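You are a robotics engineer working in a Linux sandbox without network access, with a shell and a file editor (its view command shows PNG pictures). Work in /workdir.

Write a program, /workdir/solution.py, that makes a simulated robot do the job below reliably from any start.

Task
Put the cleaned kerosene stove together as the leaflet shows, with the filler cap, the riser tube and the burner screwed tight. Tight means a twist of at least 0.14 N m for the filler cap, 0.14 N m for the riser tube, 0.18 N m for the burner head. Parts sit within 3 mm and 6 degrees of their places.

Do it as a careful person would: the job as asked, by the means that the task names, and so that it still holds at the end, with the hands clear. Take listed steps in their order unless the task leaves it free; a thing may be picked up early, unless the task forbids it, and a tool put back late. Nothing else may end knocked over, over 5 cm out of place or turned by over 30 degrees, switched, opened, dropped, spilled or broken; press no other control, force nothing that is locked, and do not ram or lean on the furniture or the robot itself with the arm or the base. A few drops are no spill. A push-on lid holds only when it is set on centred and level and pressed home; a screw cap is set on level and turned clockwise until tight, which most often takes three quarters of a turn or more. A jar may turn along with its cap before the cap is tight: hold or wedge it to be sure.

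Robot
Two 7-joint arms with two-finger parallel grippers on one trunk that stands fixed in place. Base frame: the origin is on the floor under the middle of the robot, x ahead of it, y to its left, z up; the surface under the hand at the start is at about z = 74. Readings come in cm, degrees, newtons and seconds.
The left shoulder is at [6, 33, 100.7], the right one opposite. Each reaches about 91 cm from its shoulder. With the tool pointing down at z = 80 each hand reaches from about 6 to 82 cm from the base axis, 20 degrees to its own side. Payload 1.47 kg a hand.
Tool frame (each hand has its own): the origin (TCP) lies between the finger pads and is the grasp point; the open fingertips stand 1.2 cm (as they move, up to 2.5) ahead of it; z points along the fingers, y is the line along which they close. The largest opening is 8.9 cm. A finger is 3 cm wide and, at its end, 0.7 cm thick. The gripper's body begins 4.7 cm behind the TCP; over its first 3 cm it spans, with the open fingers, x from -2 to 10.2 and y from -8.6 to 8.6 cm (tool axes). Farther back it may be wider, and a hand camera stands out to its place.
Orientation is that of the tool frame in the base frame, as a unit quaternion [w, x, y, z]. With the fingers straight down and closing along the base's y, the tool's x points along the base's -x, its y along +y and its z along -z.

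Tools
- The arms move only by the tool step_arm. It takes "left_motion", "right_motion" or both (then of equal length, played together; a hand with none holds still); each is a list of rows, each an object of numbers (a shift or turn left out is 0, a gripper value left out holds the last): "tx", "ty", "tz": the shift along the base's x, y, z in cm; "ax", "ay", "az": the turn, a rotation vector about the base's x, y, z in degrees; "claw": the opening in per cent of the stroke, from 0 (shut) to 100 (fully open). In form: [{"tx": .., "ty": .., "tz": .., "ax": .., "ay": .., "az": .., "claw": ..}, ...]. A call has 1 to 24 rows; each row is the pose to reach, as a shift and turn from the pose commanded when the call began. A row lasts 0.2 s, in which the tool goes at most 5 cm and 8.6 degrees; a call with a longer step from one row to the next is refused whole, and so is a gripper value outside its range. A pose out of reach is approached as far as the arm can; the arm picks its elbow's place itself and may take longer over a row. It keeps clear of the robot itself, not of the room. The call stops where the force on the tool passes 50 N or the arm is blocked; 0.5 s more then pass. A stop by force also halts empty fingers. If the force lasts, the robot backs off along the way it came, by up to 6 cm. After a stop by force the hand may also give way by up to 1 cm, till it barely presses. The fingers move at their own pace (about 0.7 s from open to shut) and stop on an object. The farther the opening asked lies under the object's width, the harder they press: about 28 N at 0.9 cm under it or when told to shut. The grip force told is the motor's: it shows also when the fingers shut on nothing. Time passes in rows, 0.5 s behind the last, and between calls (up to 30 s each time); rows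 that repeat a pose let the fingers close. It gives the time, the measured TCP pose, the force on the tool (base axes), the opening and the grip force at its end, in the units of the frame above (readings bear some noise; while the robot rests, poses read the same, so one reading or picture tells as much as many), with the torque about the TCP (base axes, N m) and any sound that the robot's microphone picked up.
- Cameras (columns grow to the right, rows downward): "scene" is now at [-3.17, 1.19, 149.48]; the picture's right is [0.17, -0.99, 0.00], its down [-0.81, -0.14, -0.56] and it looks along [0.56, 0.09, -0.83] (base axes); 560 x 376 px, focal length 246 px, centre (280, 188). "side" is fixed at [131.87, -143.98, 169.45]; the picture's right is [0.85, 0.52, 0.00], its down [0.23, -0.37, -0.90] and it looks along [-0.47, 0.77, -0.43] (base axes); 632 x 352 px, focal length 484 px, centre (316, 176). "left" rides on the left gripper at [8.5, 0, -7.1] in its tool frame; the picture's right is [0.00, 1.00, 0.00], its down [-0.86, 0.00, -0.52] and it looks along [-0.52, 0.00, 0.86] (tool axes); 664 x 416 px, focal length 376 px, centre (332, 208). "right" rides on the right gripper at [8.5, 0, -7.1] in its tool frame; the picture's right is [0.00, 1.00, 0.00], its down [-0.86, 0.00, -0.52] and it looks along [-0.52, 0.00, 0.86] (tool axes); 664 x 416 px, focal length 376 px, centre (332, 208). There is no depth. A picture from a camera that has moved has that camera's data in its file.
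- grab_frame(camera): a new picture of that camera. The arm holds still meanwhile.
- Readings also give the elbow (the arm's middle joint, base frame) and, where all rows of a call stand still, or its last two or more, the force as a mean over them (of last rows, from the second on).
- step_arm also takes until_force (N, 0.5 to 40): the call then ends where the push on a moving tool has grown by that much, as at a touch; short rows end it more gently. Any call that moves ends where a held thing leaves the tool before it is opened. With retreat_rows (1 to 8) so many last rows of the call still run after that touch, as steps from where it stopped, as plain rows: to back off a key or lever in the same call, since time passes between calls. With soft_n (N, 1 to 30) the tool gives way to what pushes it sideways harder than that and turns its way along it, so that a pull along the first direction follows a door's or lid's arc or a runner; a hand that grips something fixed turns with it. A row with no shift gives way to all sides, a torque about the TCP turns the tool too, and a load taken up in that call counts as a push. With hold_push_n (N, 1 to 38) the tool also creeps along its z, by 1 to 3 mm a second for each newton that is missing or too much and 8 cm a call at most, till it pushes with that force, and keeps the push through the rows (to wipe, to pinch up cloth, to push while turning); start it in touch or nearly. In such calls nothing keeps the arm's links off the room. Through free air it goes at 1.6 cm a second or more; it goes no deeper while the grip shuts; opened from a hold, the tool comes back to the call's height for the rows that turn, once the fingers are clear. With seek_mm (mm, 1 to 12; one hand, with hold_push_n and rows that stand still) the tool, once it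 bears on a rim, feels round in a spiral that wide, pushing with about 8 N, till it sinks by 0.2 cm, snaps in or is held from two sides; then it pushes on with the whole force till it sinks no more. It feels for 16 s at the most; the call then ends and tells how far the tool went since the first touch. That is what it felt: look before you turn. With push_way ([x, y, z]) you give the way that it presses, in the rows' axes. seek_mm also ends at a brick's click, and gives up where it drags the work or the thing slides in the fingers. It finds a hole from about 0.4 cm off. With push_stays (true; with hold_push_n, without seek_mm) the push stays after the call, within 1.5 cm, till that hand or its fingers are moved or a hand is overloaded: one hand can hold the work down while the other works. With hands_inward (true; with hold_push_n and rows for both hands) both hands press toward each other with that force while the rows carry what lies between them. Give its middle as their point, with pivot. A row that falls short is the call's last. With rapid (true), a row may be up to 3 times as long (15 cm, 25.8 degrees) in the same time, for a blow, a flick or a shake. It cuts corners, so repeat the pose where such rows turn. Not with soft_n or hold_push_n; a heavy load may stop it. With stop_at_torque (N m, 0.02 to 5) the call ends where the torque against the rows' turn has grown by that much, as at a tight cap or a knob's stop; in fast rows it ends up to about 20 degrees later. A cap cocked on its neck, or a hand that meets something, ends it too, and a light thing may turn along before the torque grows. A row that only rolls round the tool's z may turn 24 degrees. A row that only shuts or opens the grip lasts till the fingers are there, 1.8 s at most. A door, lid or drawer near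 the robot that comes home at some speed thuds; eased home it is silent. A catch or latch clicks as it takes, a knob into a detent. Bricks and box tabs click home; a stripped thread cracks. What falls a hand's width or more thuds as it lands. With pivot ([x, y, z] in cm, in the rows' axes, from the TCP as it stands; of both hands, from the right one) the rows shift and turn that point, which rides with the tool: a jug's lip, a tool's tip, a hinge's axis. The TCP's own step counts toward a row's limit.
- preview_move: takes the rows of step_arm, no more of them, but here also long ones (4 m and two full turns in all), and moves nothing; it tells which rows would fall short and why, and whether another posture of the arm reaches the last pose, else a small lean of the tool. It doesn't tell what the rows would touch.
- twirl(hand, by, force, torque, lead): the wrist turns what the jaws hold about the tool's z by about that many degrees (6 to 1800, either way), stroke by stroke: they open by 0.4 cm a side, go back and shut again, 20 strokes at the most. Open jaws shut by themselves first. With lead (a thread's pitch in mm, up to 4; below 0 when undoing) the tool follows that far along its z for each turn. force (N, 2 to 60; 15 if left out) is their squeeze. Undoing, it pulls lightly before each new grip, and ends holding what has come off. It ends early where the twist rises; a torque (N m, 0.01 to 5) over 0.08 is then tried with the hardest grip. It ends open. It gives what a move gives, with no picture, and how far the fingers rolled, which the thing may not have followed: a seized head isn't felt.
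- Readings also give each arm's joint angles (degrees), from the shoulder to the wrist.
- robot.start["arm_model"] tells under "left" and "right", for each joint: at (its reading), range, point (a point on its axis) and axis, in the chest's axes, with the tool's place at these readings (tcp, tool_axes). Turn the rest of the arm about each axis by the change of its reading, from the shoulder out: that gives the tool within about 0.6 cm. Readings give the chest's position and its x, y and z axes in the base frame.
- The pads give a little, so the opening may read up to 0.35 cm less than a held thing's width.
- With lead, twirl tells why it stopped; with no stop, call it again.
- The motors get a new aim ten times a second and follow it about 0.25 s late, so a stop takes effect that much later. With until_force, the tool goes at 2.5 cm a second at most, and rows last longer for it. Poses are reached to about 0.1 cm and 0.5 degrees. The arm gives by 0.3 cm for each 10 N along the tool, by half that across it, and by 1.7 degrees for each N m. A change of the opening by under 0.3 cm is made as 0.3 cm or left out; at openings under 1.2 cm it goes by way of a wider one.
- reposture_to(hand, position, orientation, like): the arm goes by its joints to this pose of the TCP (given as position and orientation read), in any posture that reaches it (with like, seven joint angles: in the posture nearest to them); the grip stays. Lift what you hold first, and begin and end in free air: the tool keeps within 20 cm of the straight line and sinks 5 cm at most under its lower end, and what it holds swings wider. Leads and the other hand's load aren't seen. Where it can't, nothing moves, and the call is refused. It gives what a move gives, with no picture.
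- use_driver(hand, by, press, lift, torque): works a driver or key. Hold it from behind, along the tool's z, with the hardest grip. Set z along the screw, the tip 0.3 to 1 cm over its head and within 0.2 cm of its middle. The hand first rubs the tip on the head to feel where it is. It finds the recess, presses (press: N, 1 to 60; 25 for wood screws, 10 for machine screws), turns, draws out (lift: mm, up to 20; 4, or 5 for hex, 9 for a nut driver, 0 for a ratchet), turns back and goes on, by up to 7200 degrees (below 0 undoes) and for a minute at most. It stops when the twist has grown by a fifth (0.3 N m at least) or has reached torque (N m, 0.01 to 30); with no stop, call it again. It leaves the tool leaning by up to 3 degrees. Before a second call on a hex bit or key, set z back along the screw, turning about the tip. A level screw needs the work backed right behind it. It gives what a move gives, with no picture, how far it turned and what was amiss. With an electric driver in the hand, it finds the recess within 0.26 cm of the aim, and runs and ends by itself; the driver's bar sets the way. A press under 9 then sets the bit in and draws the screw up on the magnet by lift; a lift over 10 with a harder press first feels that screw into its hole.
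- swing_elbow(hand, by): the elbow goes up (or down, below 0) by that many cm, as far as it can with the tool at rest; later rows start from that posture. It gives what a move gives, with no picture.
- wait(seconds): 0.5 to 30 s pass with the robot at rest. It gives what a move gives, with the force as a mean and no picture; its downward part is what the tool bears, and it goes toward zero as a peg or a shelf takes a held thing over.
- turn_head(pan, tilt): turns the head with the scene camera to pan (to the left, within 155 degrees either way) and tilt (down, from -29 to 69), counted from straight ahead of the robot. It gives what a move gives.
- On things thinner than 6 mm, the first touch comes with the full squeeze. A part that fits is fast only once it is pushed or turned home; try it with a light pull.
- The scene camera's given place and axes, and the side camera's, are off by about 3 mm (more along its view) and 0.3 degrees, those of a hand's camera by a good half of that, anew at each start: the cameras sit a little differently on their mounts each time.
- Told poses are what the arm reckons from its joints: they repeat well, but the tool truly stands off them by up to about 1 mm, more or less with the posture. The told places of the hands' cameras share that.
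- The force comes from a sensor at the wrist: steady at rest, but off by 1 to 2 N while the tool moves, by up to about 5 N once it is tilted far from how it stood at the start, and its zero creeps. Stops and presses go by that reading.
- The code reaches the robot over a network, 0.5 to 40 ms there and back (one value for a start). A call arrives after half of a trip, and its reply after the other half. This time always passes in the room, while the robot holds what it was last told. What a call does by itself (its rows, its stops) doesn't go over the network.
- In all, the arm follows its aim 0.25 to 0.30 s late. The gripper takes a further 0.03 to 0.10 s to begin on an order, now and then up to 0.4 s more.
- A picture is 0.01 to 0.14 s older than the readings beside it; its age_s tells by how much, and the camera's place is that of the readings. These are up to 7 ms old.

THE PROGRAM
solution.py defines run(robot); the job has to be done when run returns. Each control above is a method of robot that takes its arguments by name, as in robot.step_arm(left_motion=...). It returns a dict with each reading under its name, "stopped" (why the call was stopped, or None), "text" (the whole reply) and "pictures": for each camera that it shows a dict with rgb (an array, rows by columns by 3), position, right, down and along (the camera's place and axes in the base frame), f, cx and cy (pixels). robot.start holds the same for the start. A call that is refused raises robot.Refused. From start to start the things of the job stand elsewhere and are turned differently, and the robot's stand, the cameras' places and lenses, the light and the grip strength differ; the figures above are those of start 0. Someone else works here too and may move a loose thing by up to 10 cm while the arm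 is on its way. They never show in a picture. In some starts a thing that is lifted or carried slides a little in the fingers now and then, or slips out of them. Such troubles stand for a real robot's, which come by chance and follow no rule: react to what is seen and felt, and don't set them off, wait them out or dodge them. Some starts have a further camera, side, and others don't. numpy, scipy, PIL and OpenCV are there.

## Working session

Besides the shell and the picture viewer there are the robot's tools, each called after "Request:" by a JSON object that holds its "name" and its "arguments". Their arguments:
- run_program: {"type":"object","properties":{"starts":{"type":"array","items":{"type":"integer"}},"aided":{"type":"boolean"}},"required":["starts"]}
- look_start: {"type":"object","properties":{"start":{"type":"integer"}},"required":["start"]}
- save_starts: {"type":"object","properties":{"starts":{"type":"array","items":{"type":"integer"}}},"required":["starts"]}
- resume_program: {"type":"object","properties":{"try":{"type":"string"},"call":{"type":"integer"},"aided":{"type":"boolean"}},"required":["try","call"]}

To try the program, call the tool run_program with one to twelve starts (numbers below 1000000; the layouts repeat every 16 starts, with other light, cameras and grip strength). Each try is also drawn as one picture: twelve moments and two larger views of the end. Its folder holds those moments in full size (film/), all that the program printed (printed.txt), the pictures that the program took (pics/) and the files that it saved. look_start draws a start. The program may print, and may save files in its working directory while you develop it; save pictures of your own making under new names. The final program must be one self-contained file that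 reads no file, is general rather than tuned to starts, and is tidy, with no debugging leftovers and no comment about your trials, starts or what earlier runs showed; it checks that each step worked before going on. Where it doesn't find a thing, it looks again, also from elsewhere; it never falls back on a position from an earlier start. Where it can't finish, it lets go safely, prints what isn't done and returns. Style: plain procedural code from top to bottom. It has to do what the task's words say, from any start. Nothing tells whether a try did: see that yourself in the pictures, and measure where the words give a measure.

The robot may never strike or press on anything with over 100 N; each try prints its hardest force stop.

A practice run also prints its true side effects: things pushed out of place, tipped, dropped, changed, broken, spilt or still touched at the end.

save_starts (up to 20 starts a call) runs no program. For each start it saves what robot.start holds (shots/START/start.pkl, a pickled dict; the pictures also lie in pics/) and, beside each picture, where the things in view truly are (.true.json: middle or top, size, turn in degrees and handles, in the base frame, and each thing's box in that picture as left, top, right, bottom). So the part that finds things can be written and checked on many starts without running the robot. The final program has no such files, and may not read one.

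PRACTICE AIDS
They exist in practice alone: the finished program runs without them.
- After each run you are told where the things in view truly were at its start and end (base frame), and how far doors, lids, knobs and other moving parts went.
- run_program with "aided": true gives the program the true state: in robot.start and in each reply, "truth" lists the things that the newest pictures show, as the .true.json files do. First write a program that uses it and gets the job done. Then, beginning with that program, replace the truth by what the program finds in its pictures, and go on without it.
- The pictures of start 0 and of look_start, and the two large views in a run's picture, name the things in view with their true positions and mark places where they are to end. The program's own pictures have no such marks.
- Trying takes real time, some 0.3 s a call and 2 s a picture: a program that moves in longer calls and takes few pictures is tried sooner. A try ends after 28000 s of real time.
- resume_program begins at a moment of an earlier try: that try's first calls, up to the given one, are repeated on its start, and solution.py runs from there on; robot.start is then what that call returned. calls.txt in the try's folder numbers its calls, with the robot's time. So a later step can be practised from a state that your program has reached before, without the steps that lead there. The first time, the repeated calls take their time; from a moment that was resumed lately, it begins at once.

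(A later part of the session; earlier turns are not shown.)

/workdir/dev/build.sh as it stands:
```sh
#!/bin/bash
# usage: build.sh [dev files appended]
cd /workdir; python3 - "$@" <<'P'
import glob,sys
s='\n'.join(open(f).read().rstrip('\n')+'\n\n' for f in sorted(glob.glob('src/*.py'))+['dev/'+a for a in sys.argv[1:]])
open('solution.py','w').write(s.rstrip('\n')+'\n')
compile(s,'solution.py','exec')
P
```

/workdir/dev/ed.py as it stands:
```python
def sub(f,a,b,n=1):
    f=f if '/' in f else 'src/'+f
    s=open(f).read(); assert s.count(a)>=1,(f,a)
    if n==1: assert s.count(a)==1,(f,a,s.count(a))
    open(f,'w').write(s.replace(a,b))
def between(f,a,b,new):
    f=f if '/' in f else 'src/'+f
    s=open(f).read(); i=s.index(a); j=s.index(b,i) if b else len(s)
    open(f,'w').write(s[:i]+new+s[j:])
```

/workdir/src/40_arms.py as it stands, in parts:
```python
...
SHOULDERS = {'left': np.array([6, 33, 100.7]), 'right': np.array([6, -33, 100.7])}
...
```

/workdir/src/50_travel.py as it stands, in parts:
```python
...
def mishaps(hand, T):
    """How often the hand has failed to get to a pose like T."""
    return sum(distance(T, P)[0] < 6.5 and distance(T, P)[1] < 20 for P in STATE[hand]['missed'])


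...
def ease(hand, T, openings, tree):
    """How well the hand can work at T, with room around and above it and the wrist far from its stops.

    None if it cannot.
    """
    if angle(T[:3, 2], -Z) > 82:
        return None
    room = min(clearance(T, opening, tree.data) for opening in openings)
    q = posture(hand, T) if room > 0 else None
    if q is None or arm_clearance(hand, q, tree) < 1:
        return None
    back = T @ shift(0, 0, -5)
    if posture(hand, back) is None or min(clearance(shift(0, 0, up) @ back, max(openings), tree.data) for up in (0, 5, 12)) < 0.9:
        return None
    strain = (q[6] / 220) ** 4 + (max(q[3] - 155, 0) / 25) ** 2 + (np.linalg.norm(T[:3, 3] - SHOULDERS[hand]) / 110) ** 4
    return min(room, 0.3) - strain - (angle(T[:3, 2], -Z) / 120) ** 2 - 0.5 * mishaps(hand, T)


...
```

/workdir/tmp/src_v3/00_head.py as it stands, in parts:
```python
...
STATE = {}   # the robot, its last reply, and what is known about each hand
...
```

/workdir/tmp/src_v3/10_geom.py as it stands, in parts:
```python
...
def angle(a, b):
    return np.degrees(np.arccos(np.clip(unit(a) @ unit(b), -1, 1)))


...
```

```bash
cd /workdir && export OMP_NUM_THREADS=1 && python3 - <<'E'
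exec(open('dev/ed.py').read())
sub('50_travel.py',"""    strain = (q[6] / 220) ** 4 + (max(q[3] - 155, 0) / 25) ** 2 + (np.linalg.norm(T[:3, 3] - SHOULDERS[hand]) / 110) ** 4
    return min(room, 0.3) - strain - (angle(T[:3, 2], -Z) / 120) ** 2 - 0.5 * mishaps(hand, T)
""","""    rolled, stretched = (q[6] / 220) ** 4, (np.linalg.norm(T[:3, 3] - SHOULDERS[hand]) / 110) ** 4
    folded, straight_wrist = (max(q[3] - 155, 0) / 25) ** 2, max(30 - abs(q[5]), 0) / 60
    return min(room, 0.3) - rolled - stretched - folded - straight_wrist - (angle(T[:3, 2], -Z) / 120) ** 2 - 0.5 * mishaps(hand, T)
""")
E
sleep 100; cat tmp/f1.txt | tail -2;  timeout 450 python3 dev/fake.py "[15]"; cat tmp/f1.txt | tail -2; cd /workdir; dev/L 023_start16 | grep -B12 -A14 TROUBLE; dev/L 023_start29 | grep -B10 -A10 "TROUBLE the flame"; dev/L 023_start19 | head -40
```

```text
9: sim 714s 432 calls cpu 82s <l120> [riser t r m0.1 w2.64 t27 L65] <l180> <l180>
0: sim 725s 422 calls cpu 84s <l180> <l180> <l180>
15: sim 717s 419 calls cpu 90s <l180> [riser t r m-0.02 w2.64 t39 L55] <l180> <l180>
9: sim 714s 432 calls cpu 82s <l120> [riser t r m0.1 w2.64 t27 L65] <l180> <l180>
0: sim 725s 422 calls cpu 84s <l180> <l180> <l180>
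173   seen tank 0.48 [49.31 11.82 79.24] tilt 0.0 -0.7
184   seen tank 0.51 [49.15 11.75 79.44] tilt 0.0 -0.5
184 CHECK riser tube 0.6 [0.04 0.01 0.43] 0.2
225    twist [0.13 0.13 0.14 0.17 0.19 0.19 0.23]
232 tightened riser tube [0.   0.   0.   0.   0.   0.   0.   0.21] height 0.03
237   seen tank 0.55 [49.15 11.78 79.31] tilt 0.0 -0.6
237 CHECK riser tube 0.48 [0.   0.01 0.  ] 0.1
237 == checkpoint done riser tube call 237 t 467.0 18:36:52
241   seen spirit cup 0.65 [ 32.81 -14.88  75.38] tilt 0.5 
241 plan right 0.84 5.38 7.4 tilt 1 lean 0 False
244   last look 0.53 [ 0.03 -0.01  0.01] 0.1
247 took spirit cup True 4.4 5.38 [-0.01 -0.   -0.01]
249 TROUBLE the fingers missed the spirit cup
254   seen spirit cup 0.63 [ 38.34 -22.91  75.39] tilt 0.5 
258   seen spirit cup 0.64 [ 38.36 -22.97  75.38] tilt 0.3 
258 plan left 0.79 5.38 7.4 tilt 0 lean 0 False
262   last look 0.46 [ 0.01 -0.02  0.04] 0.3
265 took spirit cup True 5.25 5.38 [ 0.04 -0.03 -0.06]
268 in hand 0.43 [-0.11 -0.    0.02] [ 0.13  3.61 -0.11]
270 in hand 0.45 [ 0.    0.   -0.01] [ 0.11 -0.05 -0.05]
270   seen tank 0.54 [49.13 11.73 79.42] tilt 0.0 -0.7
272   lowered 1.06
273 step l {'hold_push_n': 9, 'seek_mm': 4} p[49.43 11.78 88.4 ] f[0.3 0.1 0.3] m[-0.03  0.03 -0.01] g5.25/27 stopped in row 4 (left hand): it sank and bears again, or is held from two sides; the comm
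273      TEXT ["left joints allow a turn about the tool's z of: [180.0, -170.0]", 'the left tool went since the first touch: [-0.05, 0.06, -1.02]', 'stopped in row 4 (left ha
273 seek [0.   0.05 0.03]
275 == checkpoint put spirit cup call 275 t 536.1 18:38:14
280   seen tank 0.57 [49.16 11.78 79.43] tilt 0.0 -0.8
348   seen tank 0.35 [45.23  1.24 79.42] tilt 0.0 -179.9
348 CHECK burner head 0.52 [-0.07 -0.04  0.49] 0.7
388    twist [0.18 0.23 0.23 0.23 0.24 0.31]
394 tightened burner head [0.   0.   0.   0.   0.   0.   0.   0.28] height -0.04
400   seen tank 0.45 [45.21  1.23 79.4 ] tilt 0.0 179.5
400 CHECK burner head 0.53 [ 0.   -0.02 -0.03] 0.3
400 == checkpoint done burner head call 400 t 836.9 18:47:30
405   seen flame ring 0.67 [ 35.92 -16.74  75.73] tilt 0.1 
405 plan right 0.87 4.98 7.0 tilt 0 lean 0 False
408   last look 0.04 [ 0.03  0.07 -0.02] 0.0
408 TROUBLE the flame ring is no longer where it was seen
413   seen flame ring 0.63 [ 27.43 -15.54  75.75] tilt 0.3 
417   seen flame ring 0.63 [ 27.33 -15.53  75.71] tilt 0.3 
417 plan left 0.82 4.98 7.0 tilt 0 lean 0 False
422   last look 0.54 [ 0.07  0.29 -0.2 ] 0.5
425 took flame ring True 4.97 4.98 [-0.01  0.01  0.  ]
429 in hand 0.65 [-0.02 -0.   -0.02] [-0.01 -0.52  0.  ]
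431 in hand 0.62 [ 0.    0.   -0.01] [-0.04  0.02  0.01]
431   seen tank 0.49 [45.24  1.27 79.44] tilt 0.0 179.6
433   lowered -0.21
435 == checkpoint put flame ring call 435 t 898.5 18:48:49
26   seen rack 0.56 [52.07 32.72 75.85] tilt 0.1 95.3
26   seen board 0.47 [ 49.29 -19.91  74.69] tilt 0.2 1.7
26   seen tank 0.42 [51.3  10.17 79.39] tilt 0.0 94.0
26   seen pan ring 0.58 [ 56.76 -19.66  76.13] tilt 0.4 
26   seen filler cap 0.68 [ 44.09 -29.11  75.59] tilt 0.0 
26   seen spirit cup 0.58 [ 37.39 -24.3   75.39] tilt 0.2 
26   seen burner head 0.66 [39.88 -8.55 77.25] tilt 0.3 
26   seen riser tube 0.49 [ 39.01 -36.98  75.35] tilt 95.2 
26   seen flame cap 0.61 [ 43.82 -21.1   75.94] tilt 0.0 
26   seen flame ring 0.65 [47.99 -6.36 75.43] tilt 12.3 
26   seen pump plunger 0.57 [39.84 36.78 78.25] tilt 16.6 
26 == checkpoint surveyed call 26 t 45.0 18:25:22
30   seen filler cap 0.8 [ 44.06 -29.06  75.68] tilt 0.1 
30 plan right 0.87 2.86 4.9 tilt 0 lean 0 False
33   last look 0.06 [ 0.14 -0.02 -0.07] 0.0
33 TROUBLE the filler cap is no longer where it was seen
38   seen filler cap 0.77 [ 47.02 -28.48  75.68] tilt 0.1 
42   seen filler cap 0.79 [ 47.06 -28.49  75.67] tilt 0.1 
42 plan right 0.56 2.86 4.9 tilt 0 lean 0 False
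45   last look 0.64 [-0.06 -0.02 -0.02] 0.0
48 took filler cap True 2.96 2.86 [-0.02 -0.04  0.01]
51 in hand 0.56 [-0.    0.01  0.04] [ 0.33  0.99 -0.01]
53 in hand 0.72 [-0.04 -0.    0.05] [ 0.04 -0.49 -0.01]
53   seen tank 0.43 [51.31 10.06 79.45] tilt 0.0 94.0
55   lowered -0.09
57 == checkpoint put filler cap call 57 t 133.1 18:27:05
57 turning 0.81 left 64 180 [40.88 15.2  79.1 ] [ 0.69 -0.34 -0.64] 1.2
57    REFUSED reposture_to it found no way there; nothing moved
60 TROUBLE the right hand met something on its way
60 turning 0.81 left 64 180 [40.88 15.2  79.1 ] [ 0.69 -0.34 -0.64] 1.2
60    REFUSED reposture_to it found no way there; nothing moved
62 TROUBLE the right hand met something on its way
62 turning 0.81 left 64 180 [40.88 15.2  79.1 ] [ 0.69 -0.34 -0.64] 1.2
62    REFUSED reposture_to it found no way there; nothing moved
64 TROUBLE the right hand met something on its way
64 turning 0.81 left 64 180 [40.88 15.2  79.1 ] [ 0.69 -0.34 -0.64] 1.2
64    REFUSED reposture_to it found no way there; nothing moved
66 TROUBLE the right hand met something on its way
66 turning 0.81 left 64 180 [40.88 15.2  79.1 ] [ 0.69 -0.34 -0.64] 1.2
66    REFUSED reposture_to it found no way there; nothing moved
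```

```bash
cd /workdir && dev/build.sh dbg.py
```

```text
(no output)
```

Request:
{"name": "run_program", "arguments": {"starts": [35,41,47,17,20,21,22,30]}}

```text
start 35: the program ran to its end; ended at 1078 s after 576 calls; force stops 0; side effects: none; picture: runs/025_start35/film.png
truly, at the start (base frame, cm): stove tank middle [51.4, 10.1, 79.4], turned -176.0 degrees; spirit cup middle [37.4, -24.3, 75.4], turned -162.0 degrees; flame ring middle [48.0, -6.4, 75.5], turned -100.0 degrees; flame cap middle [43.9, -21.1, 75.9], turned -88.0 degrees; pump plunger middle [40.8, 36.2, 78.4], turned 58.0 degrees; stove leg middle [43.9, 29.8, 84.3], turned -85.0 degrees; stove leg middle [49.4, 30.3, 84.3], turned -85.0 degrees; stove leg middle [54.9, 30.8, 84.3], turned -85.0 degrees; pan ring middle [56.8, -19.7, 76.1], turned -88.0 degrees; filler cap middle [44.1, -29.1, 75.6], turned -88.0 degrees; riser tube middle [39.1, -37.0, 75.4], turned 95.0 degrees; burner head middle [39.9, -8.6, 77.2], turned 164.0 degrees; burner parts board middle [49.3, -19.9, 74.8], turned -88.0 degrees; leg rack middle [52.2, 32.6, 75.9], turned -85.0 degrees
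truly, at the end (base frame, cm): stove tank middle [51.2, 9.9, 79.4], turned -176.0 degrees; spirit cup middle [51.3, 9.9, 86.4], turned -141.0 degrees; flame ring middle [51.3, 10.0, 90.5], turned -51.0 degrees; flame cap middle [51.2, 9.9, 91.4], turned -59.0 degrees; pump plunger middle [50.6, 19.0, 83.7], turned -116.0 degrees; stove leg middle [57.6, 14.1, 85.1], turned 34.0 degrees; stove leg middle [51.7, 2.6, 85.1], turned -86.0 degrees; stove leg middle [44.5, 13.5, 85.1], turned 154.0 degrees; pan ring middle [51.3, 9.9, 93.8], turned -60.0 degrees; filler cap middle [46.2, 6.7, 82.2], turned -38.0 degrees; riser tube middle [51.2, 10.0, 84.8], turned 68.0 degrees; burner head middle [51.2, 10.0, 88.6], turned 167.0 degrees
The stove is put together.

start 41: the program ran to its end; ended at 1022 s after 546 calls; force stops 0; side effects: none; picture: runs/025_start41/film.png
truly, at the start (base frame, cm): stove tank middle [42.3, 12.6, 79.4], turned 177.0 degrees; spirit cup middle [27.6, -13.3, 75.4], turned -93.0 degrees; flame ring middle [35.2, -5.2, 75.7], turned 84.0 degrees; flame cap middle [31.3, -25.5, 75.9], turned 70.0 degrees; pump plunger middle [52.1, 48.1, 75.3], turned 179.0 degrees; stove leg middle [39.9, 34.1, 84.3], turned -89.0 degrees; stove leg middle [45.4, 34.3, 84.3], turned -89.0 degrees; stove leg middle [50.9, 34.4, 84.3], turned -89.0 degrees; pan ring middle [48.0, -14.5, 76.1], turned -93.0 degrees; filler cap middle [34.8, -19.9, 75.6], turned 126.0 degrees; riser tube middle [29.5, -19.7, 76.2], turned -83.0 degrees; burner head middle [26.1, -1.4, 77.2], turned -159.0 degrees; burner parts board middle [40.5, -14.0, 74.8], turned -93.0 degrees; leg rack middle [48.3, 36.4, 75.9], turned -89.0 degrees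; stove leaflet middle [74.1, -19.4, 87.3], turned -102.0 degrees; yellow school t-shirt middle [72.9, 27.0, 77.5], its own corners (two of the hem, then the upper outer ends) [[64.8, 27.5, 74.2], [72.4, 29.3, 74.1], [74.5, 17.2, 74.1], [66.8, 34.3, 74.3]], the middle of its top edge [82.1, 21.7, 74.2], 17% lying open
truly, at the end (base frame, cm): stove tank middle [42.1, 11.1, 79.4], turned 178.0 degrees; spirit cup middle [42.1, 11.1, 86.4], turned -78.0 degrees; flame ring middle [42.1, 11.1, 90.5], turned 84.0 degrees; flame cap middle [42.1, 11.2, 91.4], turned 97.0 degrees; pump plunger middle [42.5, 20.2, 83.7], turned -142.0 degrees; stove leg middle [48.7, 14.6, 85.1], turned 28.0 degrees; stove leg middle [41.8, 3.8, 85.1], turned -92.0 degrees; stove leg middle [35.8, 15.1, 85.1], turned 148.0 degrees; pan ring middle [42.1, 11.1, 93.8], turned -51.0 degrees; filler cap middle [36.8, 8.4, 82.2], turned 139.0 degrees; riser tube middle [42.1, 11.2, 84.8], turned -123.0 degrees; burner head middle [42.1, 11.2, 88.6], turned -143.0 degrees
Trouble: the stove has been moved.
Trouble: the right hand did not get through.
The stove is put together.

start 47: the program ran to its end; ended at 1031 s after 539 calls; force stops 0; side effects: none; picture: runs/025_start47/film.png
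truly, at the start (base frame, cm): stove tank middle [50.4, 4.8, 79.4], turned 78.0 degrees; spirit cup middle [38.5, -25.0, 75.4], turned -90.0 degrees; flame ring middle [62.2, -11.5, 75.5], turned 12.0 degrees; flame cap middle [46.0, -26.0, 75.9], turned -90.0 degrees; pump plunger middle [61.0, 39.2, 77.6], turned -157.0 degrees; stove leg middle [45.3, 24.5, 84.3], turned -90.0 degrees; stove leg middle [50.8, 24.5, 84.3], turned -90.0 degrees; stove leg middle [56.3, 24.6, 84.3], turned -90.0 degrees; pan ring middle [59.0, -25.0, 76.1], turned -90.0 degrees; filler cap middle [44.4, -30.9, 75.6], turned -89.0 degrees; riser tube middle [41.1, -39.4, 75.3], turned -40.0 degrees; burner head middle [33.8, -10.2, 76.1], turned 128.0 degrees; burner parts board middle [51.5, -25.0, 74.8], turned -90.0 degrees; leg rack middle [53.8, 26.6, 75.9], turned -90.0 degrees
truly, at the end (base frame, cm): stove tank middle [50.2, 4.5, 79.4], turned 78.0 degrees; spirit cup middle [50.3, 4.5, 86.4], turned -33.0 degrees; flame ring middle [50.4, 4.4, 90.5], turned -51.0 degrees; flame cap middle [50.3, 4.5, 91.4], turned -33.0 degrees; pump plunger middle [59.1, 2.7, 83.7], turned -125.0 degrees; stove leg middle [52.8, -2.6, 85.1], turned -72.0 degrees; stove leg middle [42.9, 5.9, 85.1], turned 168.0 degrees; stove leg middle [55.3, 10.1, 85.1], turned 48.0 degrees; pan ring middle [50.3, 4.4, 93.8], turned -44.0 degrees; filler cap middle [48.4, 10.2, 82.2], turned -67.0 degrees; riser tube middle [50.3, 4.5, 84.8], turned -31.0 degrees; burner head middle [50.3, 4.5, 88.6], turned 125.0 degrees
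Trouble: the right hand did not get through.
Trouble: the right hand did not get through.
The stove is put together.

start 17: the program ran to its end; ended at 1064 s after 555 calls; force stops 0; side effects: none; picture: runs/025_start17/film.png
truly, at the start (base frame, cm): stove tank middle [43.2, 1.7, 79.4], turned 2.0 degrees; spirit cup middle [34.4, -26.3, 75.4], turned -64.0 degrees; flame ring middle [42.0, -17.5, 75.7], turned -90.0 degrees; flame cap middle [41.0, -26.0, 75.9], turned -90.0 degrees; pump plunger middle [32.7, 32.9, 77.6], turned -111.0 degrees; stove leg middle [44.6, 23.9, 84.3], turned -76.0 degrees; stove leg middle [50.0, 25.2, 84.3], turned -76.0 degrees; stove leg middle [55.3, 26.5, 84.3], turned -76.0 degrees; pan ring middle [54.0, -25.0, 76.1], turned -90.0 degrees; filler cap middle [41.0, -34.0, 75.6], turned -90.0 degrees; riser tube middle [34.2, -42.7, 75.2], turned 67.0 degrees; burner head middle [33.4, -14.2, 77.2], turned 45.0 degrees; burner parts board middle [46.5, -25.0, 74.8], turned -90.0 degrees; leg rack middle [52.4, 27.9, 75.9], turned -76.0 degrees
truly, at the end (base frame, cm): stove tank middle [43.2, 1.9, 79.4], turned 2.0 degrees; spirit cup middle [43.2, 1.8, 86.4], turned -59.0 degrees; flame ring middle [43.3, 1.9, 90.5], turned 13.0 degrees; flame cap middle [43.2, 1.8, 91.4], turned -48.0 degrees; pump plunger middle [43.5, -7.2, 83.7], turned 108.0 degrees; stove leg middle [37.0, -2.3, 85.1], turned -148.0 degrees; stove leg middle [42.9, 9.4, 85.1], turned 92.0 degrees; stove leg middle [49.9, -1.6, 85.1], turned -28.0 degrees; pan ring middle [43.3, 1.7, 93.8], turned -51.0 degrees; filler cap middle [48.3, 5.0, 82.2], turned -29.0 degrees; riser tube middle [43.2, 1.8, 84.8],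 turned -87.0 degrees; burner head middle [43.2, 1.8, 88.6], turned 16.0 degrees
The stove is put together.

start 20: the program ran to its end; ended at 1008 s after 558 calls; force stops 0; side effects: none; picture: runs/025_start20/film.png
truly, at the start (base frame, cm): stove tank middle [44.4, 15.1, 79.4], turned -94.0 degrees; spirit cup middle [27.5, -13.6, 75.4], turned -91.0 degrees; flame ring middle [36.1, -6.3, 75.7], turned -91.0 degrees; flame cap middle [33.4, -13.8, 75.9], turned -84.0 degrees; pump plunger middle [41.3, 46.7, 77.6], turned 177.0 degrees; stove leg middle [34.4, 34.9, 84.3], turned -90.0 degrees; stove leg middle [39.9, 34.8, 84.3], turned -90.0 degrees; stove leg middle [45.3, 34.8, 84.3], turned -90.0 degrees; pan ring middle [48.0, -14.0, 76.1], turned -91.0 degrees; filler cap middle [34.8, -22.7, 75.6], turned -91.0 degrees; riser tube middle [27.6, -20.6, 76.1], turned -174.0 degrees; burner head middle [29.0, -2.4, 77.2], turned -15.0 degrees; burner parts board middle [40.5, -13.8, 74.8], turned -91.0 degrees; stove leaflet middle [72.4, -11.2, 87.3], turned -96.0 degrees; leg rack middle [42.9, 36.8, 75.9], turned -90.0 degrees
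truly, at the end (base frame, cm): stove tank middle [44.5, 15.1, 79.4], turned -94.0 degrees; spirit cup middle [44.5, 15.0, 86.4], turned 4.0 degrees; flame ring middle [44.6, 15.1, 90.5], turned -59.0 degrees; flame cap middle [44.5, 15.1, 91.4], turned -62.0 degrees; pump plunger middle [35.5, 15.8, 83.7], turned 32.0 degrees; stove leg middle [41.3, 21.8, 85.1], turned 116.0 degrees; stove leg middle [51.9, 14.5, 85.1], turned -4.0 degrees; stove leg middle [40.3, 9.0, 85.1], turned -124.0 degrees; pan ring middle [44.4, 15.1, 93.8], turned -55.0 degrees; riser tube middle [44.5, 15.1, 84.8], turned -167.0 degrees; burner head middle [44.5, 15.1, 88.6], turned 0.0 degrees; leg rack middle [42.9, 36.8, 75.9], turned -90.0 degrees
Trouble: the flame ring does not sit in its place.
The stove is put together.

start 21: the program ran to its end; ended at 967 s after 521 calls; force stops 0; side effects: none; picture: runs/025_start21/film.png
truly, at the start (base frame, cm): stove tank middle [51.7, 13.3, 79.4], turned -64.0 degrees; spirit cup middle [41.7, -13.7, 75.4], turned -136.0 degrees; flame ring middle [52.0, -7.5, 75.7], turned -90.0 degrees; flame cap middle [51.0, -16.0, 75.9], turned -90.0 degrees; pump plunger middle [70.2, 38.4, 77.6], turned 160.0 degrees; stove leg middle [47.1, 35.4, 84.3], turned -90.0 degrees; stove leg middle [52.6, 35.4, 84.3], turned -90.0 degrees; stove leg middle [58.1, 35.4, 84.3], turned -90.0 degrees; pan ring middle [64.0, -15.0, 76.1], turned -90.0 degrees; filler cap middle [51.0, -24.0, 75.6], turned -90.0 degrees; riser tube middle [40.9, -22.5, 76.1], turned -127.0 degrees; burner head middle [40.7, -4.7, 77.2], turned -32.0 degrees; burner parts board middle [56.5, -15.0, 74.8], turned -90.0 degrees; leg rack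 middle [55.6, 37.4, 75.9], turned -90.0 degrees
truly, at the end (base frame, cm): stove tank middle [51.7, 13.3, 79.4], turned -64.0 degrees; spirit cup middle [51.7, 13.3, 86.4], turned -111.0 degrees; flame ring middle [51.7, 13.3, 90.5], turned -79.0 degrees; flame cap middle [51.6, 13.3, 91.4], turned -74.0 degrees; pump plunger middle [43.6, 9.3, 83.7], turned 63.0 degrees; stove leg middle [45.3, 17.5, 85.1], turned 146.0 degrees; stove leg middle [58.4, 16.5, 85.1], turned 26.0 degrees; stove leg middle [51.2, 5.9, 85.1], turned -93.0 degrees; pan ring middle [51.6, 13.3, 93.8], turned -56.0 degrees; filler cap middle [56.6, 10.0, 82.2], turned -70.0 degrees; riser tube middle [51.6, 13.3, 84.8], turned -82.0 degrees; burner head middle [51.6, 13.3, 88.6], turned -19.0 degrees
The stove is put together.

start 22: the program crashed; ended at 1061 s after 571 calls; force stops 0; side effects: none; picture: runs/025_start22/film.png
truly, at the start (base frame, cm): stove tank middle [53.1, 14.4, 79.4], turned -79.0 degrees; spirit cup middle [37.9, -16.3, 75.4], turned -91.0 degrees; flame ring middle [55.8, -3.3, 75.5], turned 168.0 degrees; flame cap middle [45.4, -17.5, 75.9], turned -91.0 degrees; pump plunger middle [58.1, 41.0, 78.4], turned 169.0 degrees; stove leg middle [48.9, 34.4, 84.3], turned -85.0 degrees; stove leg middle [54.4, 34.9, 84.3], turned -85.0 degrees; stove leg middle [59.9, 35.3, 84.3], turned -85.0 degrees; pan ring middle [58.4, -16.8, 76.1], turned -91.0 degrees; filler cap middle [45.2, -25.5, 75.6], turned -91.0 degrees; riser tube middle [39.2, -22.7, 76.1], turned 105.0 degrees; burner head middle [36.7, -3.9, 77.2], turned -136.0 degrees; burner parts board middle [50.9, -16.6, 74.8], turned -91.0 degrees; leg rack middle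 [57.2, 37.1, 75.9], turned -85.0 degrees; stove leaflet middle [82.9, -15.6, 87.3], turned -98.0 degrees
truly, at the end (base frame, cm): stove tank middle [53.3, 14.3, 79.4], turned -80.0 degrees; spirit cup middle [53.3, 14.3, 86.4], turned -63.0 degrees; pump plunger middle [44.4, 12.7, 83.7], turned 96.0 degrees; stove leg middle [48.4, 20.1, 85.1], turned 130.0 degrees; stove leg middle [50.8, 7.1, 85.1], turned -110.0 degrees; pan ring middle [53.0, 14.2, 93.8], turned -59.0 degrees; filler cap middle [57.1, 9.7, 82.2], turned -64.0 degrees; riser tube middle [53.2, 14.3, 84.8], turned -70.0 degrees; burner head middle [53.2, 14.3, 88.6], turned -113.0 degrees; burner parts board middle [50.9, -16.6, 74.8], turned -91.0 degrees; leg rack middle [57.2, 37.1, 75.9], turned -85.0 degrees
Trouble: the left hand did not get through.
Trouble: the left hand did not get through.
Trouble: the pan ring does not sit in its place.
Trouble: the pan ring slipped out of the fingers.
Traceback (most recent call last):
  File "solution.py", line 1815, in run
    try: _run(robot)
         ~~~~^^^^^^^
  File "solution.py", line 1761, in run
    trouble = persist(mount, left[0])
  File "solution.py", line 1736, in persist
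    step(*arguments)
    ~~~~^^^^^^^^^^^^
  File "solution.py", line 1708, in mount
    put(next((hand for hand in HANDS if STATE[hand]['load'] == name), None) or pick_up(name), name)
                                                                               ~~~~~~~^^^^^^
  File "solution.py", line 1695, in pick_up
    sight(name)
    ~~~~~^^^^^^
  File "solution.py", line 1179, in sight
    T, merit = refit(name, views) if propped(name) else candidates(kind(name), views, near(before, 1.8))[0]
                                                        ~~~~~~~~~~~~~~~~~~~~~~~~~~~~~~~~~~~~~~~~~~~~~~~~^^^
IndexError: list index out of range

start 30: the program ran to its end; ended at 1000 s after 549 calls; force stops 0; side effects: none; picture: runs/025_start30/film.png
truly, at the start (base frame, cm): stove tank middle [35.6, 13.9, 79.4], turned 3.0 degrees; spirit cup middle [25.2, -15.2, 75.4], turned 155.0 degrees; flame ring middle [44.0, -1.5, 75.5], turned 2.0 degrees; flame cap middle [36.0, -16.0, 75.9], turned -90.0 degrees; pump plunger middle [40.0, 39.1, 78.4], turned -175.0 degrees; stove leg middle [37.9, 33.4, 84.3], turned -87.0 degrees; stove leg middle [43.4, 33.8, 84.3], turned -87.0 degrees; stove leg middle [48.9, 34.1, 84.3], turned -87.0 degrees; pan ring middle [49.0, -15.0, 76.1], turned -90.0 degrees; filler cap middle [34.3, -22.2, 75.6], turned 71.0 degrees; riser tube middle [30.4, -28.4, 75.6], turned -50.0 degrees; burner head middle [33.4, -2.8, 77.2], turned -127.0 degrees; burner parts board middle [41.5, -15.0, 74.8], turned -90.0 degrees; leg rack middle [46.3, 36.0, 75.9], turned -87.0 degrees; stove leaflet middle [73.5, -16.9, 87.3], turned -103.0 degrees
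truly, at the end (base frame, cm): stove tank middle [35.6, 14.0, 79.4], turned 2.0 degrees; spirit cup middle [35.6, 14.0, 86.4], turned 160.0 degrees; flame ring middle [35.7, 14.0, 90.5], turned 74.0 degrees; flame cap middle [35.6, 14.1, 91.4], turned -79.0 degrees; pump plunger middle [35.9, 5.0, 83.7], turned 147.0 degrees; stove leg middle [29.3, 10.1, 85.1], turned -148.0 degrees; stove leg middle [35.4, 21.5, 85.1], turned 92.0 degrees; stove leg middle [42.2, 10.5, 85.1], turned -28.0 degrees; pan ring middle [35.7, 14.0, 93.8], turned -93.0 degrees; filler cap middle [40.7, 17.2, 82.2], turned 122.0 degrees; riser tube middle [35.6, 14.0, 84.8], turned -173.0 degrees; burner head middle [35.6, 14.0, 88.6], turned -94.0 degrees
Trouble: the right hand did not get through.
Trouble: the right hand did not get through.
The stove is put together.
```

```bash
cd /workdir; cp -r src tmp/src_v4; for s in 47 30 22 41; do echo == $s; grep -B9 -A1 "TROUBLE the .* hand did not" runs/025_start$s/log.txt | cut -c1-200; done
```

```text
== 47
164 step r  p[48.77  4.09 92.19] f[ 2.4 -2.3 -1.9] m[0.25 0.21 0.32] g2.65/26 
   REFUSED reposture_to it found no way there; nothing moved
165 step r  p[48.77  4.09 95.19] f[ 2.4 -2.5 -2.1] m[0.29 0.17 0.33] g2.65/26 
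   REFUSED reposture_to it found no way there; nothing moved
   REFUSED reposture_to it found no way there; nothing moved
166 step r  p[48.68  4.05 98.14] f[ 2.3 -2.4 -2.1] m[0.27 0.18 0.32] g2.65/25 
   REFUSED reposture_to it found no way there; nothing moved
167 step r  p[ 48.66   4.05 104.1 ] f[ 2.4 -2.4 -2.2] m[0.28 0.17 0.32] g2.65/25 
   REFUSED reposture_to it found no way there; nothing moved
TROUBLE the right hand did not get through
   REFUSED reposture_to it found no way there; nothing moved
   REFUSED reposture_to it found no way there; nothing moved
168 repo r  p[ 49.08   3.7  100.75] f[ 2.  -2.6 -1. ] m[0.25 0.26 0.32] g2.65/25 
   REFUSED reposture_to it found no way there; nothing moved
169 step r  p[ 49.06   3.69 103.78] f[ 2.2 -2.5 -1.2] m[0.26 0.25 0.33] g2.65/26 
   REFUSED reposture_to it found no way there; nothing moved
   REFUSED reposture_to it found no way there; nothing moved
TROUBLE the right hand did not get through
170 repo r  p[48.97  3.87 92.28] f[ 2.4 -2.3 -1.4] m[0.26 0.26 0.31] g2.65/26 
== 30
156 step r  p[32.51 -8.15 95.88] f[-0.6 -0.1 -0.8] m[-0.02 -0.07 -0.03] g2.76/28 
   REFUSED reposture_to it found no way there; nothing moved
157 step r  p[ 32.5   -8.19 101.84] f[-0.5 -0.2 -0.6] m[-0.03 -0.04 -0.02] g2.76/28 
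   REFUSED reposture_to it found no way there; nothing moved
158 repo r  p[33.27  2.37 99.11] f[-0.1 -0.1  0. ] m[-0.08  0.08  0.02] g2.76/28 
   REFUSED reposture_to it found no way there; nothing moved
159 step r  p[ 33.27   2.35 102.13] f[-0.5  0.1 -0.2] m[-0.09  0.02 -0.03] g2.76/28 
160 repo r  p[33.66  7.72 97.73] f[-0.1 -0.2 -1.1] m[ 0.04 -0.02  0.02] g2.76/28 
   REFUSED reposture_to it found no way there; nothing moved
TROUBLE the right hand did not get through
161 repo r  p[33.31  8.96 97.72] f[-0.4 -0.4 -0.4] m[-0.02  0.    0.01] g2.76/28 
--
163 step r  p[ 33.28   8.96 109.71] f[-0.5 -0.2 -0.4] m[-0.03 -0.01 -0.01] g2.76/28 
164 repo r  p[ 33.09   9.58 108.7 ] f[ 0.  -0.3 -0.3] m[-0.07  0.07  0.04] g2.76/28 
   REFUSED reposture_to it found no way there; nothing moved
165 step r  p[ 33.06   9.52 114.69] f[-0.7 -0.3 -0.5] m[-0.05  0.   -0.03] g2.76/29 
166 repo r  p[ 33.04   9.94 111.18] f[-0.3  0.3  0. ] m[-0.17  0.08 -0.03] g2.76/28 
   REFUSED reposture_to it found no way there; nothing moved
167 step r  p[ 32.98   9.88 114.14] f[-0.7  0.   0.1] m[-0.15  0.06 -0.04] g2.76/28 
168 repo r  p[ 23.27   7.82 104.4 ] f[-0.6  0.   0.2] m[-0.17  0.08 -0.03] g2.76/28 
   REFUSED reposture_to it found no way there; nothing moved
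TROUBLE the right hand did not get through
   REFUSED reposture_to it found no way there; nothing moved
== 22
  seen riser tube 0.73 [ 39.08 -22.8   76.19] tilt 93.3 
plan left 0.14 2.64 4.6 tilt 38 lean 55 False
   REFUSED reposture_to it found no way there; nothing moved
147 step l  p[ 42.8  -23.12  90.67] f[ 0.2 -0.3  0.2] m[ 0.05  0.02 -0.01] g8.88/0 
   REFUSED reposture_to it found no way there; nothing moved
148 step l  p[ 42.83 -23.11  93.68] f[ 0.2 -0.4  0.3] m[ 0.07  0.03 -0.01] g8.88/0 
149 repo l  p[ 35.8  -22.9   87.98] f[ 0.7  0.1 -0.2] m[-0.04  0.12  0.  ] g8.88/0 
150 step l  p[ 35.81 -22.91  87.98] f[ 0.7 -0.2  0. ] m[-0.01  0.13  0.02] g5.61/0 
151 step l  p[ 35.8  -22.9   83.83] f[0.8 0.2 0.2] m[-0.06  0.18 -0.01] g5.61/0 
TROUBLE the left hand did not get through
152 repo l  p[ 29.82  14.63 101.92] f[ 0.4 -0.1  0.3] m[-0.01  0.08  0.01] g5.61/0 
--
160 repo l  p[ 29.88  14.62 100.87] f[ 0.5 -0.4  0.5] m[0.05 0.14 0.  ] g5.61/0 
   REFUSED reposture_to it found no way there; nothing moved
161 step l  p[ 29.89  14.61 103.89] f[ 0.5 -0.1  0.4] m[ 0.    0.13 -0.01] g5.61/0 
   REFUSED reposture_to it found no way there; nothing moved
162 repo l  p[32.84 -4.21 96.89] f[ 0.7 -0.4  0.4] m[0.03 0.18 0.01] g5.61/0 
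   REFUSED reposture_to it found no way there; nothing moved
163 repo l  p[ 34.4  -13.56  93.39] f[ 0.9  0.  -0.2] m[-0.02  0.15  0.  ] g5.61/0 
164 repo l  p[ 35.94 -22.86  84.87] f[0.6 0.1 0.2] m[-0.04  0.16 -0.01] g5.61/0 
165 step l  p[ 35.87 -22.92  83.56] f[0.6 0.1 0. ] m[-0.04  0.13  0.  ] g5.61/0 
TROUBLE the left hand did not get through
166 repo l  p[ 42.85 -22.44  87.47] f[ 0.4 -0.5  0.2] m[ 0.08  0.05 -0.01] g5.61/0 
== 41
185 step l  p[37.63  7.07 88.25] f[-0.2  0.1 -0.7] m[ 0.06 -0.08 -0.02] g3.55/0 
== checkpoint put riser tube call 185 t 368.4 19:37:12
turning 1.03 left 58 180 [32.64 17.35 79.6 ] [ 0.48 -0.31 -0.82] 1.2
186 step l  p[37.6   7.11 94.21] f[-0.4  0.3 -0.8] m[ 0.05 -0.1  -0.05] g3.55/0 
187 repo l  p[ 23.95  51.92 111.95] f[ 0.1  0.  -0.4] m[0.02 0.02 0.  ] g3.55/0 
188 repo r  p[ 27.18 -16.58 109.82] f[ 0.  -0.3 -0.1] m[ 0.05 -0.01  0.  ] g8.88/0 
189 repo r  p[ 30.2   18.93 104.69] f[-0.3 -0.3 -0.3] m[ 0.03 -0.04  0.04] g8.88/0 
190 step r  p[ 30.21  18.89 104.71] f[-0.3 -0.2 -0.1] m[ 0.03 -0.03  0.03] g5.20/0 
191 step r  p[30.24 18.87 88.99] f[-0.3  0.3  0. ] m[-0.02 -0.03  0.  ] g5.20/0 
TROUBLE the right hand did not get through
turning 0.93 left 88 180 [41.8  -0.12 79.61] [ 0.02  0.57 -0.82] 1.2
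```

```bash
cd /workdir && sed -n '/done third leg/,$p' runs/025_start22/log.txt | cut -c1-190
```

```text
== checkpoint done third leg call 516 t 965.6 19:53:47
517 repo l  p[ 24.11  52.1  111.87] f[ 1.  -0.2  0. ] m[0.03 0.15 0.  ] g8.84/0 
518 repo r  p[58.35 -9.42 97.02] f[-0.3 -0.1 -1.1] m[ 0.04 -0.06  0.03] g3.19/0 
519 step r  p[58.35 -9.24 96.9 ] f[-0.2  0.  -0.7] m[ 0.02 -0.04  0.04] g8.88/0 
520 look right
521 repo r  p[ 63.96 -16.89 102.57] f[-0.5  0.8 -0.3] m[-0.09 -0.07  0.01] g8.88/0 
522 look right
  seen pan ring 0.66 [ 58.34 -16.86  76.23] tilt 0.2 
plan right 0.82 2.7 4.7 tilt 0 lean 0 False
523 repo r  p[ 51.33 -14.23  89.4 ] f[-0.3 -0.3 -1.2] m[ 0.07 -0.05  0.04] g8.88/0 
524 step r  p[ 51.34 -14.22  89.41] f[-0.3 -0.2 -0.7] m[ 0.04 -0.05  0.04] g5.67/0 
525 step r  p[ 51.32 -14.21  83.45] f[-0.1  0.2 -1. ] m[-0.01 -0.02  0.05] g5.67/0 
526 look right
  last look 0.67 [ 0.02 -0.1  -0.19] 0.3
527 step r  p[ 51.27 -14.28  81.74] f[-0.7 -0.3 -1.4] m[ 0.06 -0.11  0.04] g4.68/0 
528 step r {'until_force': 4} p[ 51.26 -14.34  78.25] f[-0.3 -0.3 -0.6] m[ 0.06 -0.05  0.05] g4.68/0 
529 step r  p[ 51.25 -14.34  78.27] f[-0.7  0.2 -0.1] m[-0.01 -0.14  0.04] g2.83/28 
took pan ring True 2.83 2.7 [-0.07 -0.   -0.01]
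530 step r  p[ 51.24 -14.32  84.22] f[-0.7 -0.5 -2.3] m[0.14 0.01 0.04] g2.83/28 
531 step r  p[ 51.21 -14.37  90.21] f[-0.6 -0.5 -2.3] m[0.13 0.02 0.04] g2.83/28 
532 repo r  p[ 52.18   6.85 106.01] f[-0.5 -0.3 -2.4] m[-0.05 -0.07  0.05] g2.83/28 
533 step r  p[ 52.17   6.78 103.01] f[-0.5 -0.2 -2.7] m[-0.07 -0.06  0.05] g2.83/28 
534 look right
in hand 0.58 [-0.06 -0.07  0.02] [-0.08 -0.09  0.5 ]
535 repo r  p[ 45.7   12.63 103.08] f[-0.4 -0.1 -2.1] m[0.02 0.06 0.04] g2.83/28 
536 look right
in hand 0.56 [-0. -0. -0.] [ 0.01 -0.01 -0.01]
  seen tank 0.42 [53.32 14.18 79.34] tilt 0.0 -169.6
537 step r  p[ 46.02  12.55 103.07] f[-0.6 -0.5 -2.5] m[0.06 0.02 0.04] g2.83/28 
538 step r {'until_force': 7} p[45.99 12.53 95.92] f[-0.6 -0.2  1.1] m[-0.04 -0.1   0.04] g2.83/28 
  lowered -0.01
539 step r  p[45.97 12.53 95.84] f[-0.5  0.  -1.3] m[ 0.02 -0.07  0.04] g3.72/0 
540 step r  p[ 45.96  12.5  100.84] f[-0.3 -0.6 -1. ] m[ 0.12 -0.04  0.04] g3.72/0 
== checkpoint put pan ring call 540 t 1015.8 19:54:54
541 repo r  p[ 35.03 -19.8  110.42] f[-0.5 -0.2 -1.3] m[ 0.05 -0.06  0.04] g3.72/0 
542 repo r  p[ 23.99 -51.99 111.97] f[ 0.1 -0.4 -1.2] m[0.09 0.02 0.03] g3.72/0 
543 repo l  p[ 53.43   6.82 114.15] f[ 0.5 -0.2  0.2] m[ 0.03  0.07 -0.01] g8.84/0 
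544 look left
545 repo l  p[ 59.04  14.26 119.78] f[ 0.8 -0.1 -0.1] m[0.   0.13 0.  ] g8.84/0 
546 look left
  seen tank 0.52 [53.16 14.26 79.46] tilt 0.0 -169.9
CHECK pan ring 0.65 [ 0.   -0.24  0.04] 0.6
TROUBLE the pan ring does not sit in its place
547 repo l  p[ 59.78  18.44 114.27] f[ 0.7 -0.1  0.2] m[0.03 0.1  0.  ] g8.84/0 
548 look left
549 repo l  p[ 49.33  21.16 114.2 ] f[ 0.8 -0.3 -0.2] m[0.04 0.11 0.  ] g8.84/0 
550 look left
  seen pan ring 0.64 [53.09 14.4  93.9 ] tilt 0.6 
plan left 0.92 2.7 4.7 tilt 1 lean 0 False
551 repo l  p[ 45.71  13.47 100.99] f[ 0.7 -0.2  0.3] m[0.03 0.1  0.  ] g8.84/0 
552 step l  p[ 45.7   13.46 100.99] f[ 0.6 -0.6 -0.1] m[0.09 0.08 0.  ] g5.75/0 
553 look left
  last look 0.71 [ 0.    0.11 -0.14] 0.5
554 step l  p[45.74 13.53 99.39] f[ 0.6 -0.3  0.1] m[0.04 0.09 0.  ] g4.77/0 
555 step l {'until_force': 4} p[45.71 13.55 95.9 ] f[ 1.1 -0.2  0.1] m[0.02 0.16 0.  ] g4.77/0 
556 step l  p[45.72 13.54 95.92] f[ 0.9 -0.1  0.3] m[-0.01  0.07  0.  ] g2.79/28 
took pan ring True 2.79 2.7 [ 0.   -0.01  0.  ]
557 step l  p[ 45.74  13.52 101.97] f[ 0.8 -0.2  0.3] m[0.03 0.1  0.  ] g1.64/0 stopped in row 5 (left hand): the held thing left the tool; the commanded pose is now the 
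TROUBLE the pan ring slipped out of the fingers
558 repo l  p[ 49.26   9.06 101.38] f[ 0.9 -0.5  0.2] m[ 0.07  0.15 -0.02] g1.64/0 
559 step l  p[ 49.24   9.07 101.36] f[ 1.  -0.4  0. ] m[ 0.05  0.16 -0.02] g8.88/0 
560 look left
561 repo l  p[39.75  8.82 95.71] f[0.6 0.  0.1] m[0.01 0.08 0.  ] g8.88/0 
562 look left
```

```bash
cd /workdir && export OMP_NUM_THREADS=1 && grep -n "look\|in hand\|TROUBLE\|plan" runs/025_start47/log.txt | sed -n '/riser\|16[0-9] look/,$p' | head -0; grep -B32 -m1 "TROUBLE the .* hand did not" runs/025_start47/log.txt | cut -c1-150 | head -24; grep -B24 -m1 "TROUBLE the .* hand did not" runs/025_start30/log.txt | cut -c1-150 | head -16;  grep -A32 -m1 "TROUBLE the .* hand did not" runs/025_start30/log.txt | cut -c1-150 | tail -18
```

```text
147 repo l  p[ 23.95  51.86 111.99] f[-0.2  0.  -0.4] m[ 0.01 -0.03  0.02] g8.84/0 
148 repo r  p[ 41.17 -36.01  86.78] f[ 0.   0.1 -0.5] m[-0.02  0.    0.  ] g8.88/0 
149 look right
150 repo r  p[ 44.83 -39.68  86.89] f[-0.2  0.2 -0.1] m[-0.04 -0.04  0.  ] g8.88/0 
151 look right
  seen riser tube 0.59 [ 41.1  -39.38  75.43] tilt 92.8 
plan right -0.07 2.64 4.6 tilt 48 lean 45 False
152 repo r  p[ 43.29 -35.72  83.45] f[-2.5  1.8 -2.1] m[-0.4  -0.12  0.32] g8.88/0 
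153 step r  p[ 43.29 -35.72  83.45] f[-2.4  1.8 -2.2] m[-0.41 -0.1   0.31] g5.67/0 
154 step r  p[ 43.28 -35.7   80.46] f[-2.4  1.8 -2.1] m[-0.4  -0.12  0.33] g5.67/0 
155 look right
  last look 0.65 [ 0.05  0.11 -0.23] 0.2
156 step r  p[ 42.68 -36.61  79.31] f[-2.4  1.8 -2.1] m[-0.4  -0.12  0.33] g4.68/0 
157 step r {'until_force': 4} p[ 41.35 -38.91  76.94] f[-2.4  1.8 -2. ] m[-0.38 -0.12  0.32] g4.68/0 
158 step r  p[ 41.37 -38.89  76.95] f[-2.1  2.  -2. ] m[-0.39 -0.14  0.34] g2.65/26 
took riser tube True 2.65 2.64 [0.01 0.05 0.01]
159 step r  p[ 41.31 -38.89  82.94] f[-2.3  1.7 -3.4] m[-0.4 -0.1  0.3] g2.65/25 
   REFUSED reposture_to it found no way there; nothing moved
160 step r  p[ 41.32 -38.93  88.96] f[-2.5  1.8 -3.5] m[-0.41 -0.12  0.33] g2.65/26 
161 repo r  p[48.78  4.07 92.17] f[ 2.6 -2.3 -2.1] m[0.26 0.2  0.31] g2.65/26 
162 step r  p[48.77  4.06 89.22] f[ 2.3 -2.4 -2. ] m[0.27 0.19 0.32] g2.65/25 
163 look right
in hand 0.62 [-0.01  0.01  0.18] [ 0.08 -3.13 -0.11]
164 step r  p[48.77  4.09 92.19] f[ 2.4 -2.3 -1.9] m[0.25 0.21 0.32] g2.65/26 
146 repo r  p[ 33.64 -30.16  87.32] f[-0.8 -0.2  0.3] m[ 0.01 -0.11  0.  ] g8.88/0 
147 look right
  seen riser tube 0.66 [ 30.49 -28.31  75.72] tilt 126.5 
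plan right -0.65 2.64 4.6 tilt 61 lean 65 False
148 repo r  p[ 33.91 -32.39  79.8 ] f[-0.4 -0.7  0.8] m[-0.05 -0.08 -0.08] g8.88/0 
149 step r  p[ 33.91 -32.39  79.8 ] f[-0.3 -0.6  0.6] m[-0.03 -0.06 -0.07] g5.59/0 
150 look right
  last look 0.64 [ 0.1  -0.17 -0.15] 0.5
151 step r  p[ 32.99 -31.38  79.07] f[-0.4 -0.5  0.3] m[ 0.   -0.05 -0.07] g4.60/0 
152 step r {'until_force': 4} p[ 31.07 -29.08  77.37] f[-0.7 -0.8  0.2] m[ 0.02 -0.06 -0.12] g4.60/0 
153 step r  p[ 31.08 -29.09  77.37] f[-0.3 -0.9  0.4] m[ 0.02 -0.05 -0.1 ] g2.76/28 
took riser tube True 2.76 2.64 [-0.01  0.01 -0.03]
154 step r  p[ 31.02 -29.08  83.37] f[-0.5 -0.8 -0.5] m[-0.02 -0.09 -0.11] g2.76/28 
155 repo r  p[32.5  -8.1  89.84] f[-0.7 -0.6 -0.8] m[ 0.   -0.07 -0.03] g2.76/28 
   REFUSED reposture_to it found no way there; nothing moved
156 step r  p[32.51 -8.15 95.88] f[-0.6 -0.1 -0.8] m[-0.02 -0.07 -0.03] g2.76/28 
   REFUSED reposture_to it found no way there; nothing moved
   REFUSED reposture_to it found no way there; nothing moved
169 step r  p[ 23.23   7.82 107.35] f[-0.3  0.   0.2] m[-0.17  0.1  -0.01] g2.76/28 
   REFUSED reposture_to it found no way there; nothing moved
170 repo r  p[ 25.7    8.33 101.36] f[-0.3 -0.3 -1.4] m[ 0.05 -0.03  0.01] g2.76/28 
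   REFUSED reposture_to it found no way there; nothing moved
171 step r  p[ 25.7    8.31 104.34] f[-0.5 -0.4 -1.3] m[ 0.05 -0.06  0.  ] g2.76/27 
172 repo r  p[ 28.2    8.83 102.28] f[-1.1  0.   0.3] m[-0.14  0.13 -0.05] g2.76/28 
173 step r  p[28.23  8.82 87.27] f[-0.4  0.3  0.3] m[-0.15  0.16 -0.04] g2.76/28 
174 look right
in hand 0.7 [-0.03 -0.    0.07] [-0.03 -0.11  0.1 ]
175 repo r  p[33.91 13.71 91.28] f[-0.6  0.1 -0.3] m[-0.05  0.08  0.  ] g2.76/27 
176 step r  p[33.9  13.72 88.24] f[-0.5  0.3 -0.3] m[-0.05  0.11 -0.02] g2.76/28 
177 look right
in hand 0.73 [0.04 0.   0.03] [ 0.05 -0.29 -0.06]
  seen tank 0.42 [35.69 14.04 79.5 ] tilt 0.0 -87.8
178 step r  p[33.78 13.68 88.22] f[-0.7  0.3 -0.4] m[-0.05  0.1  -0.03] g2.76/28 
179 step r {'until_force': 7} p[33.73 13.72 85.1 ] f[-0.4  0.4  1. ] m[-0.05  0.03 -0.06] g2.76/28 stopped in row 11 (right hand): the force on the to
```

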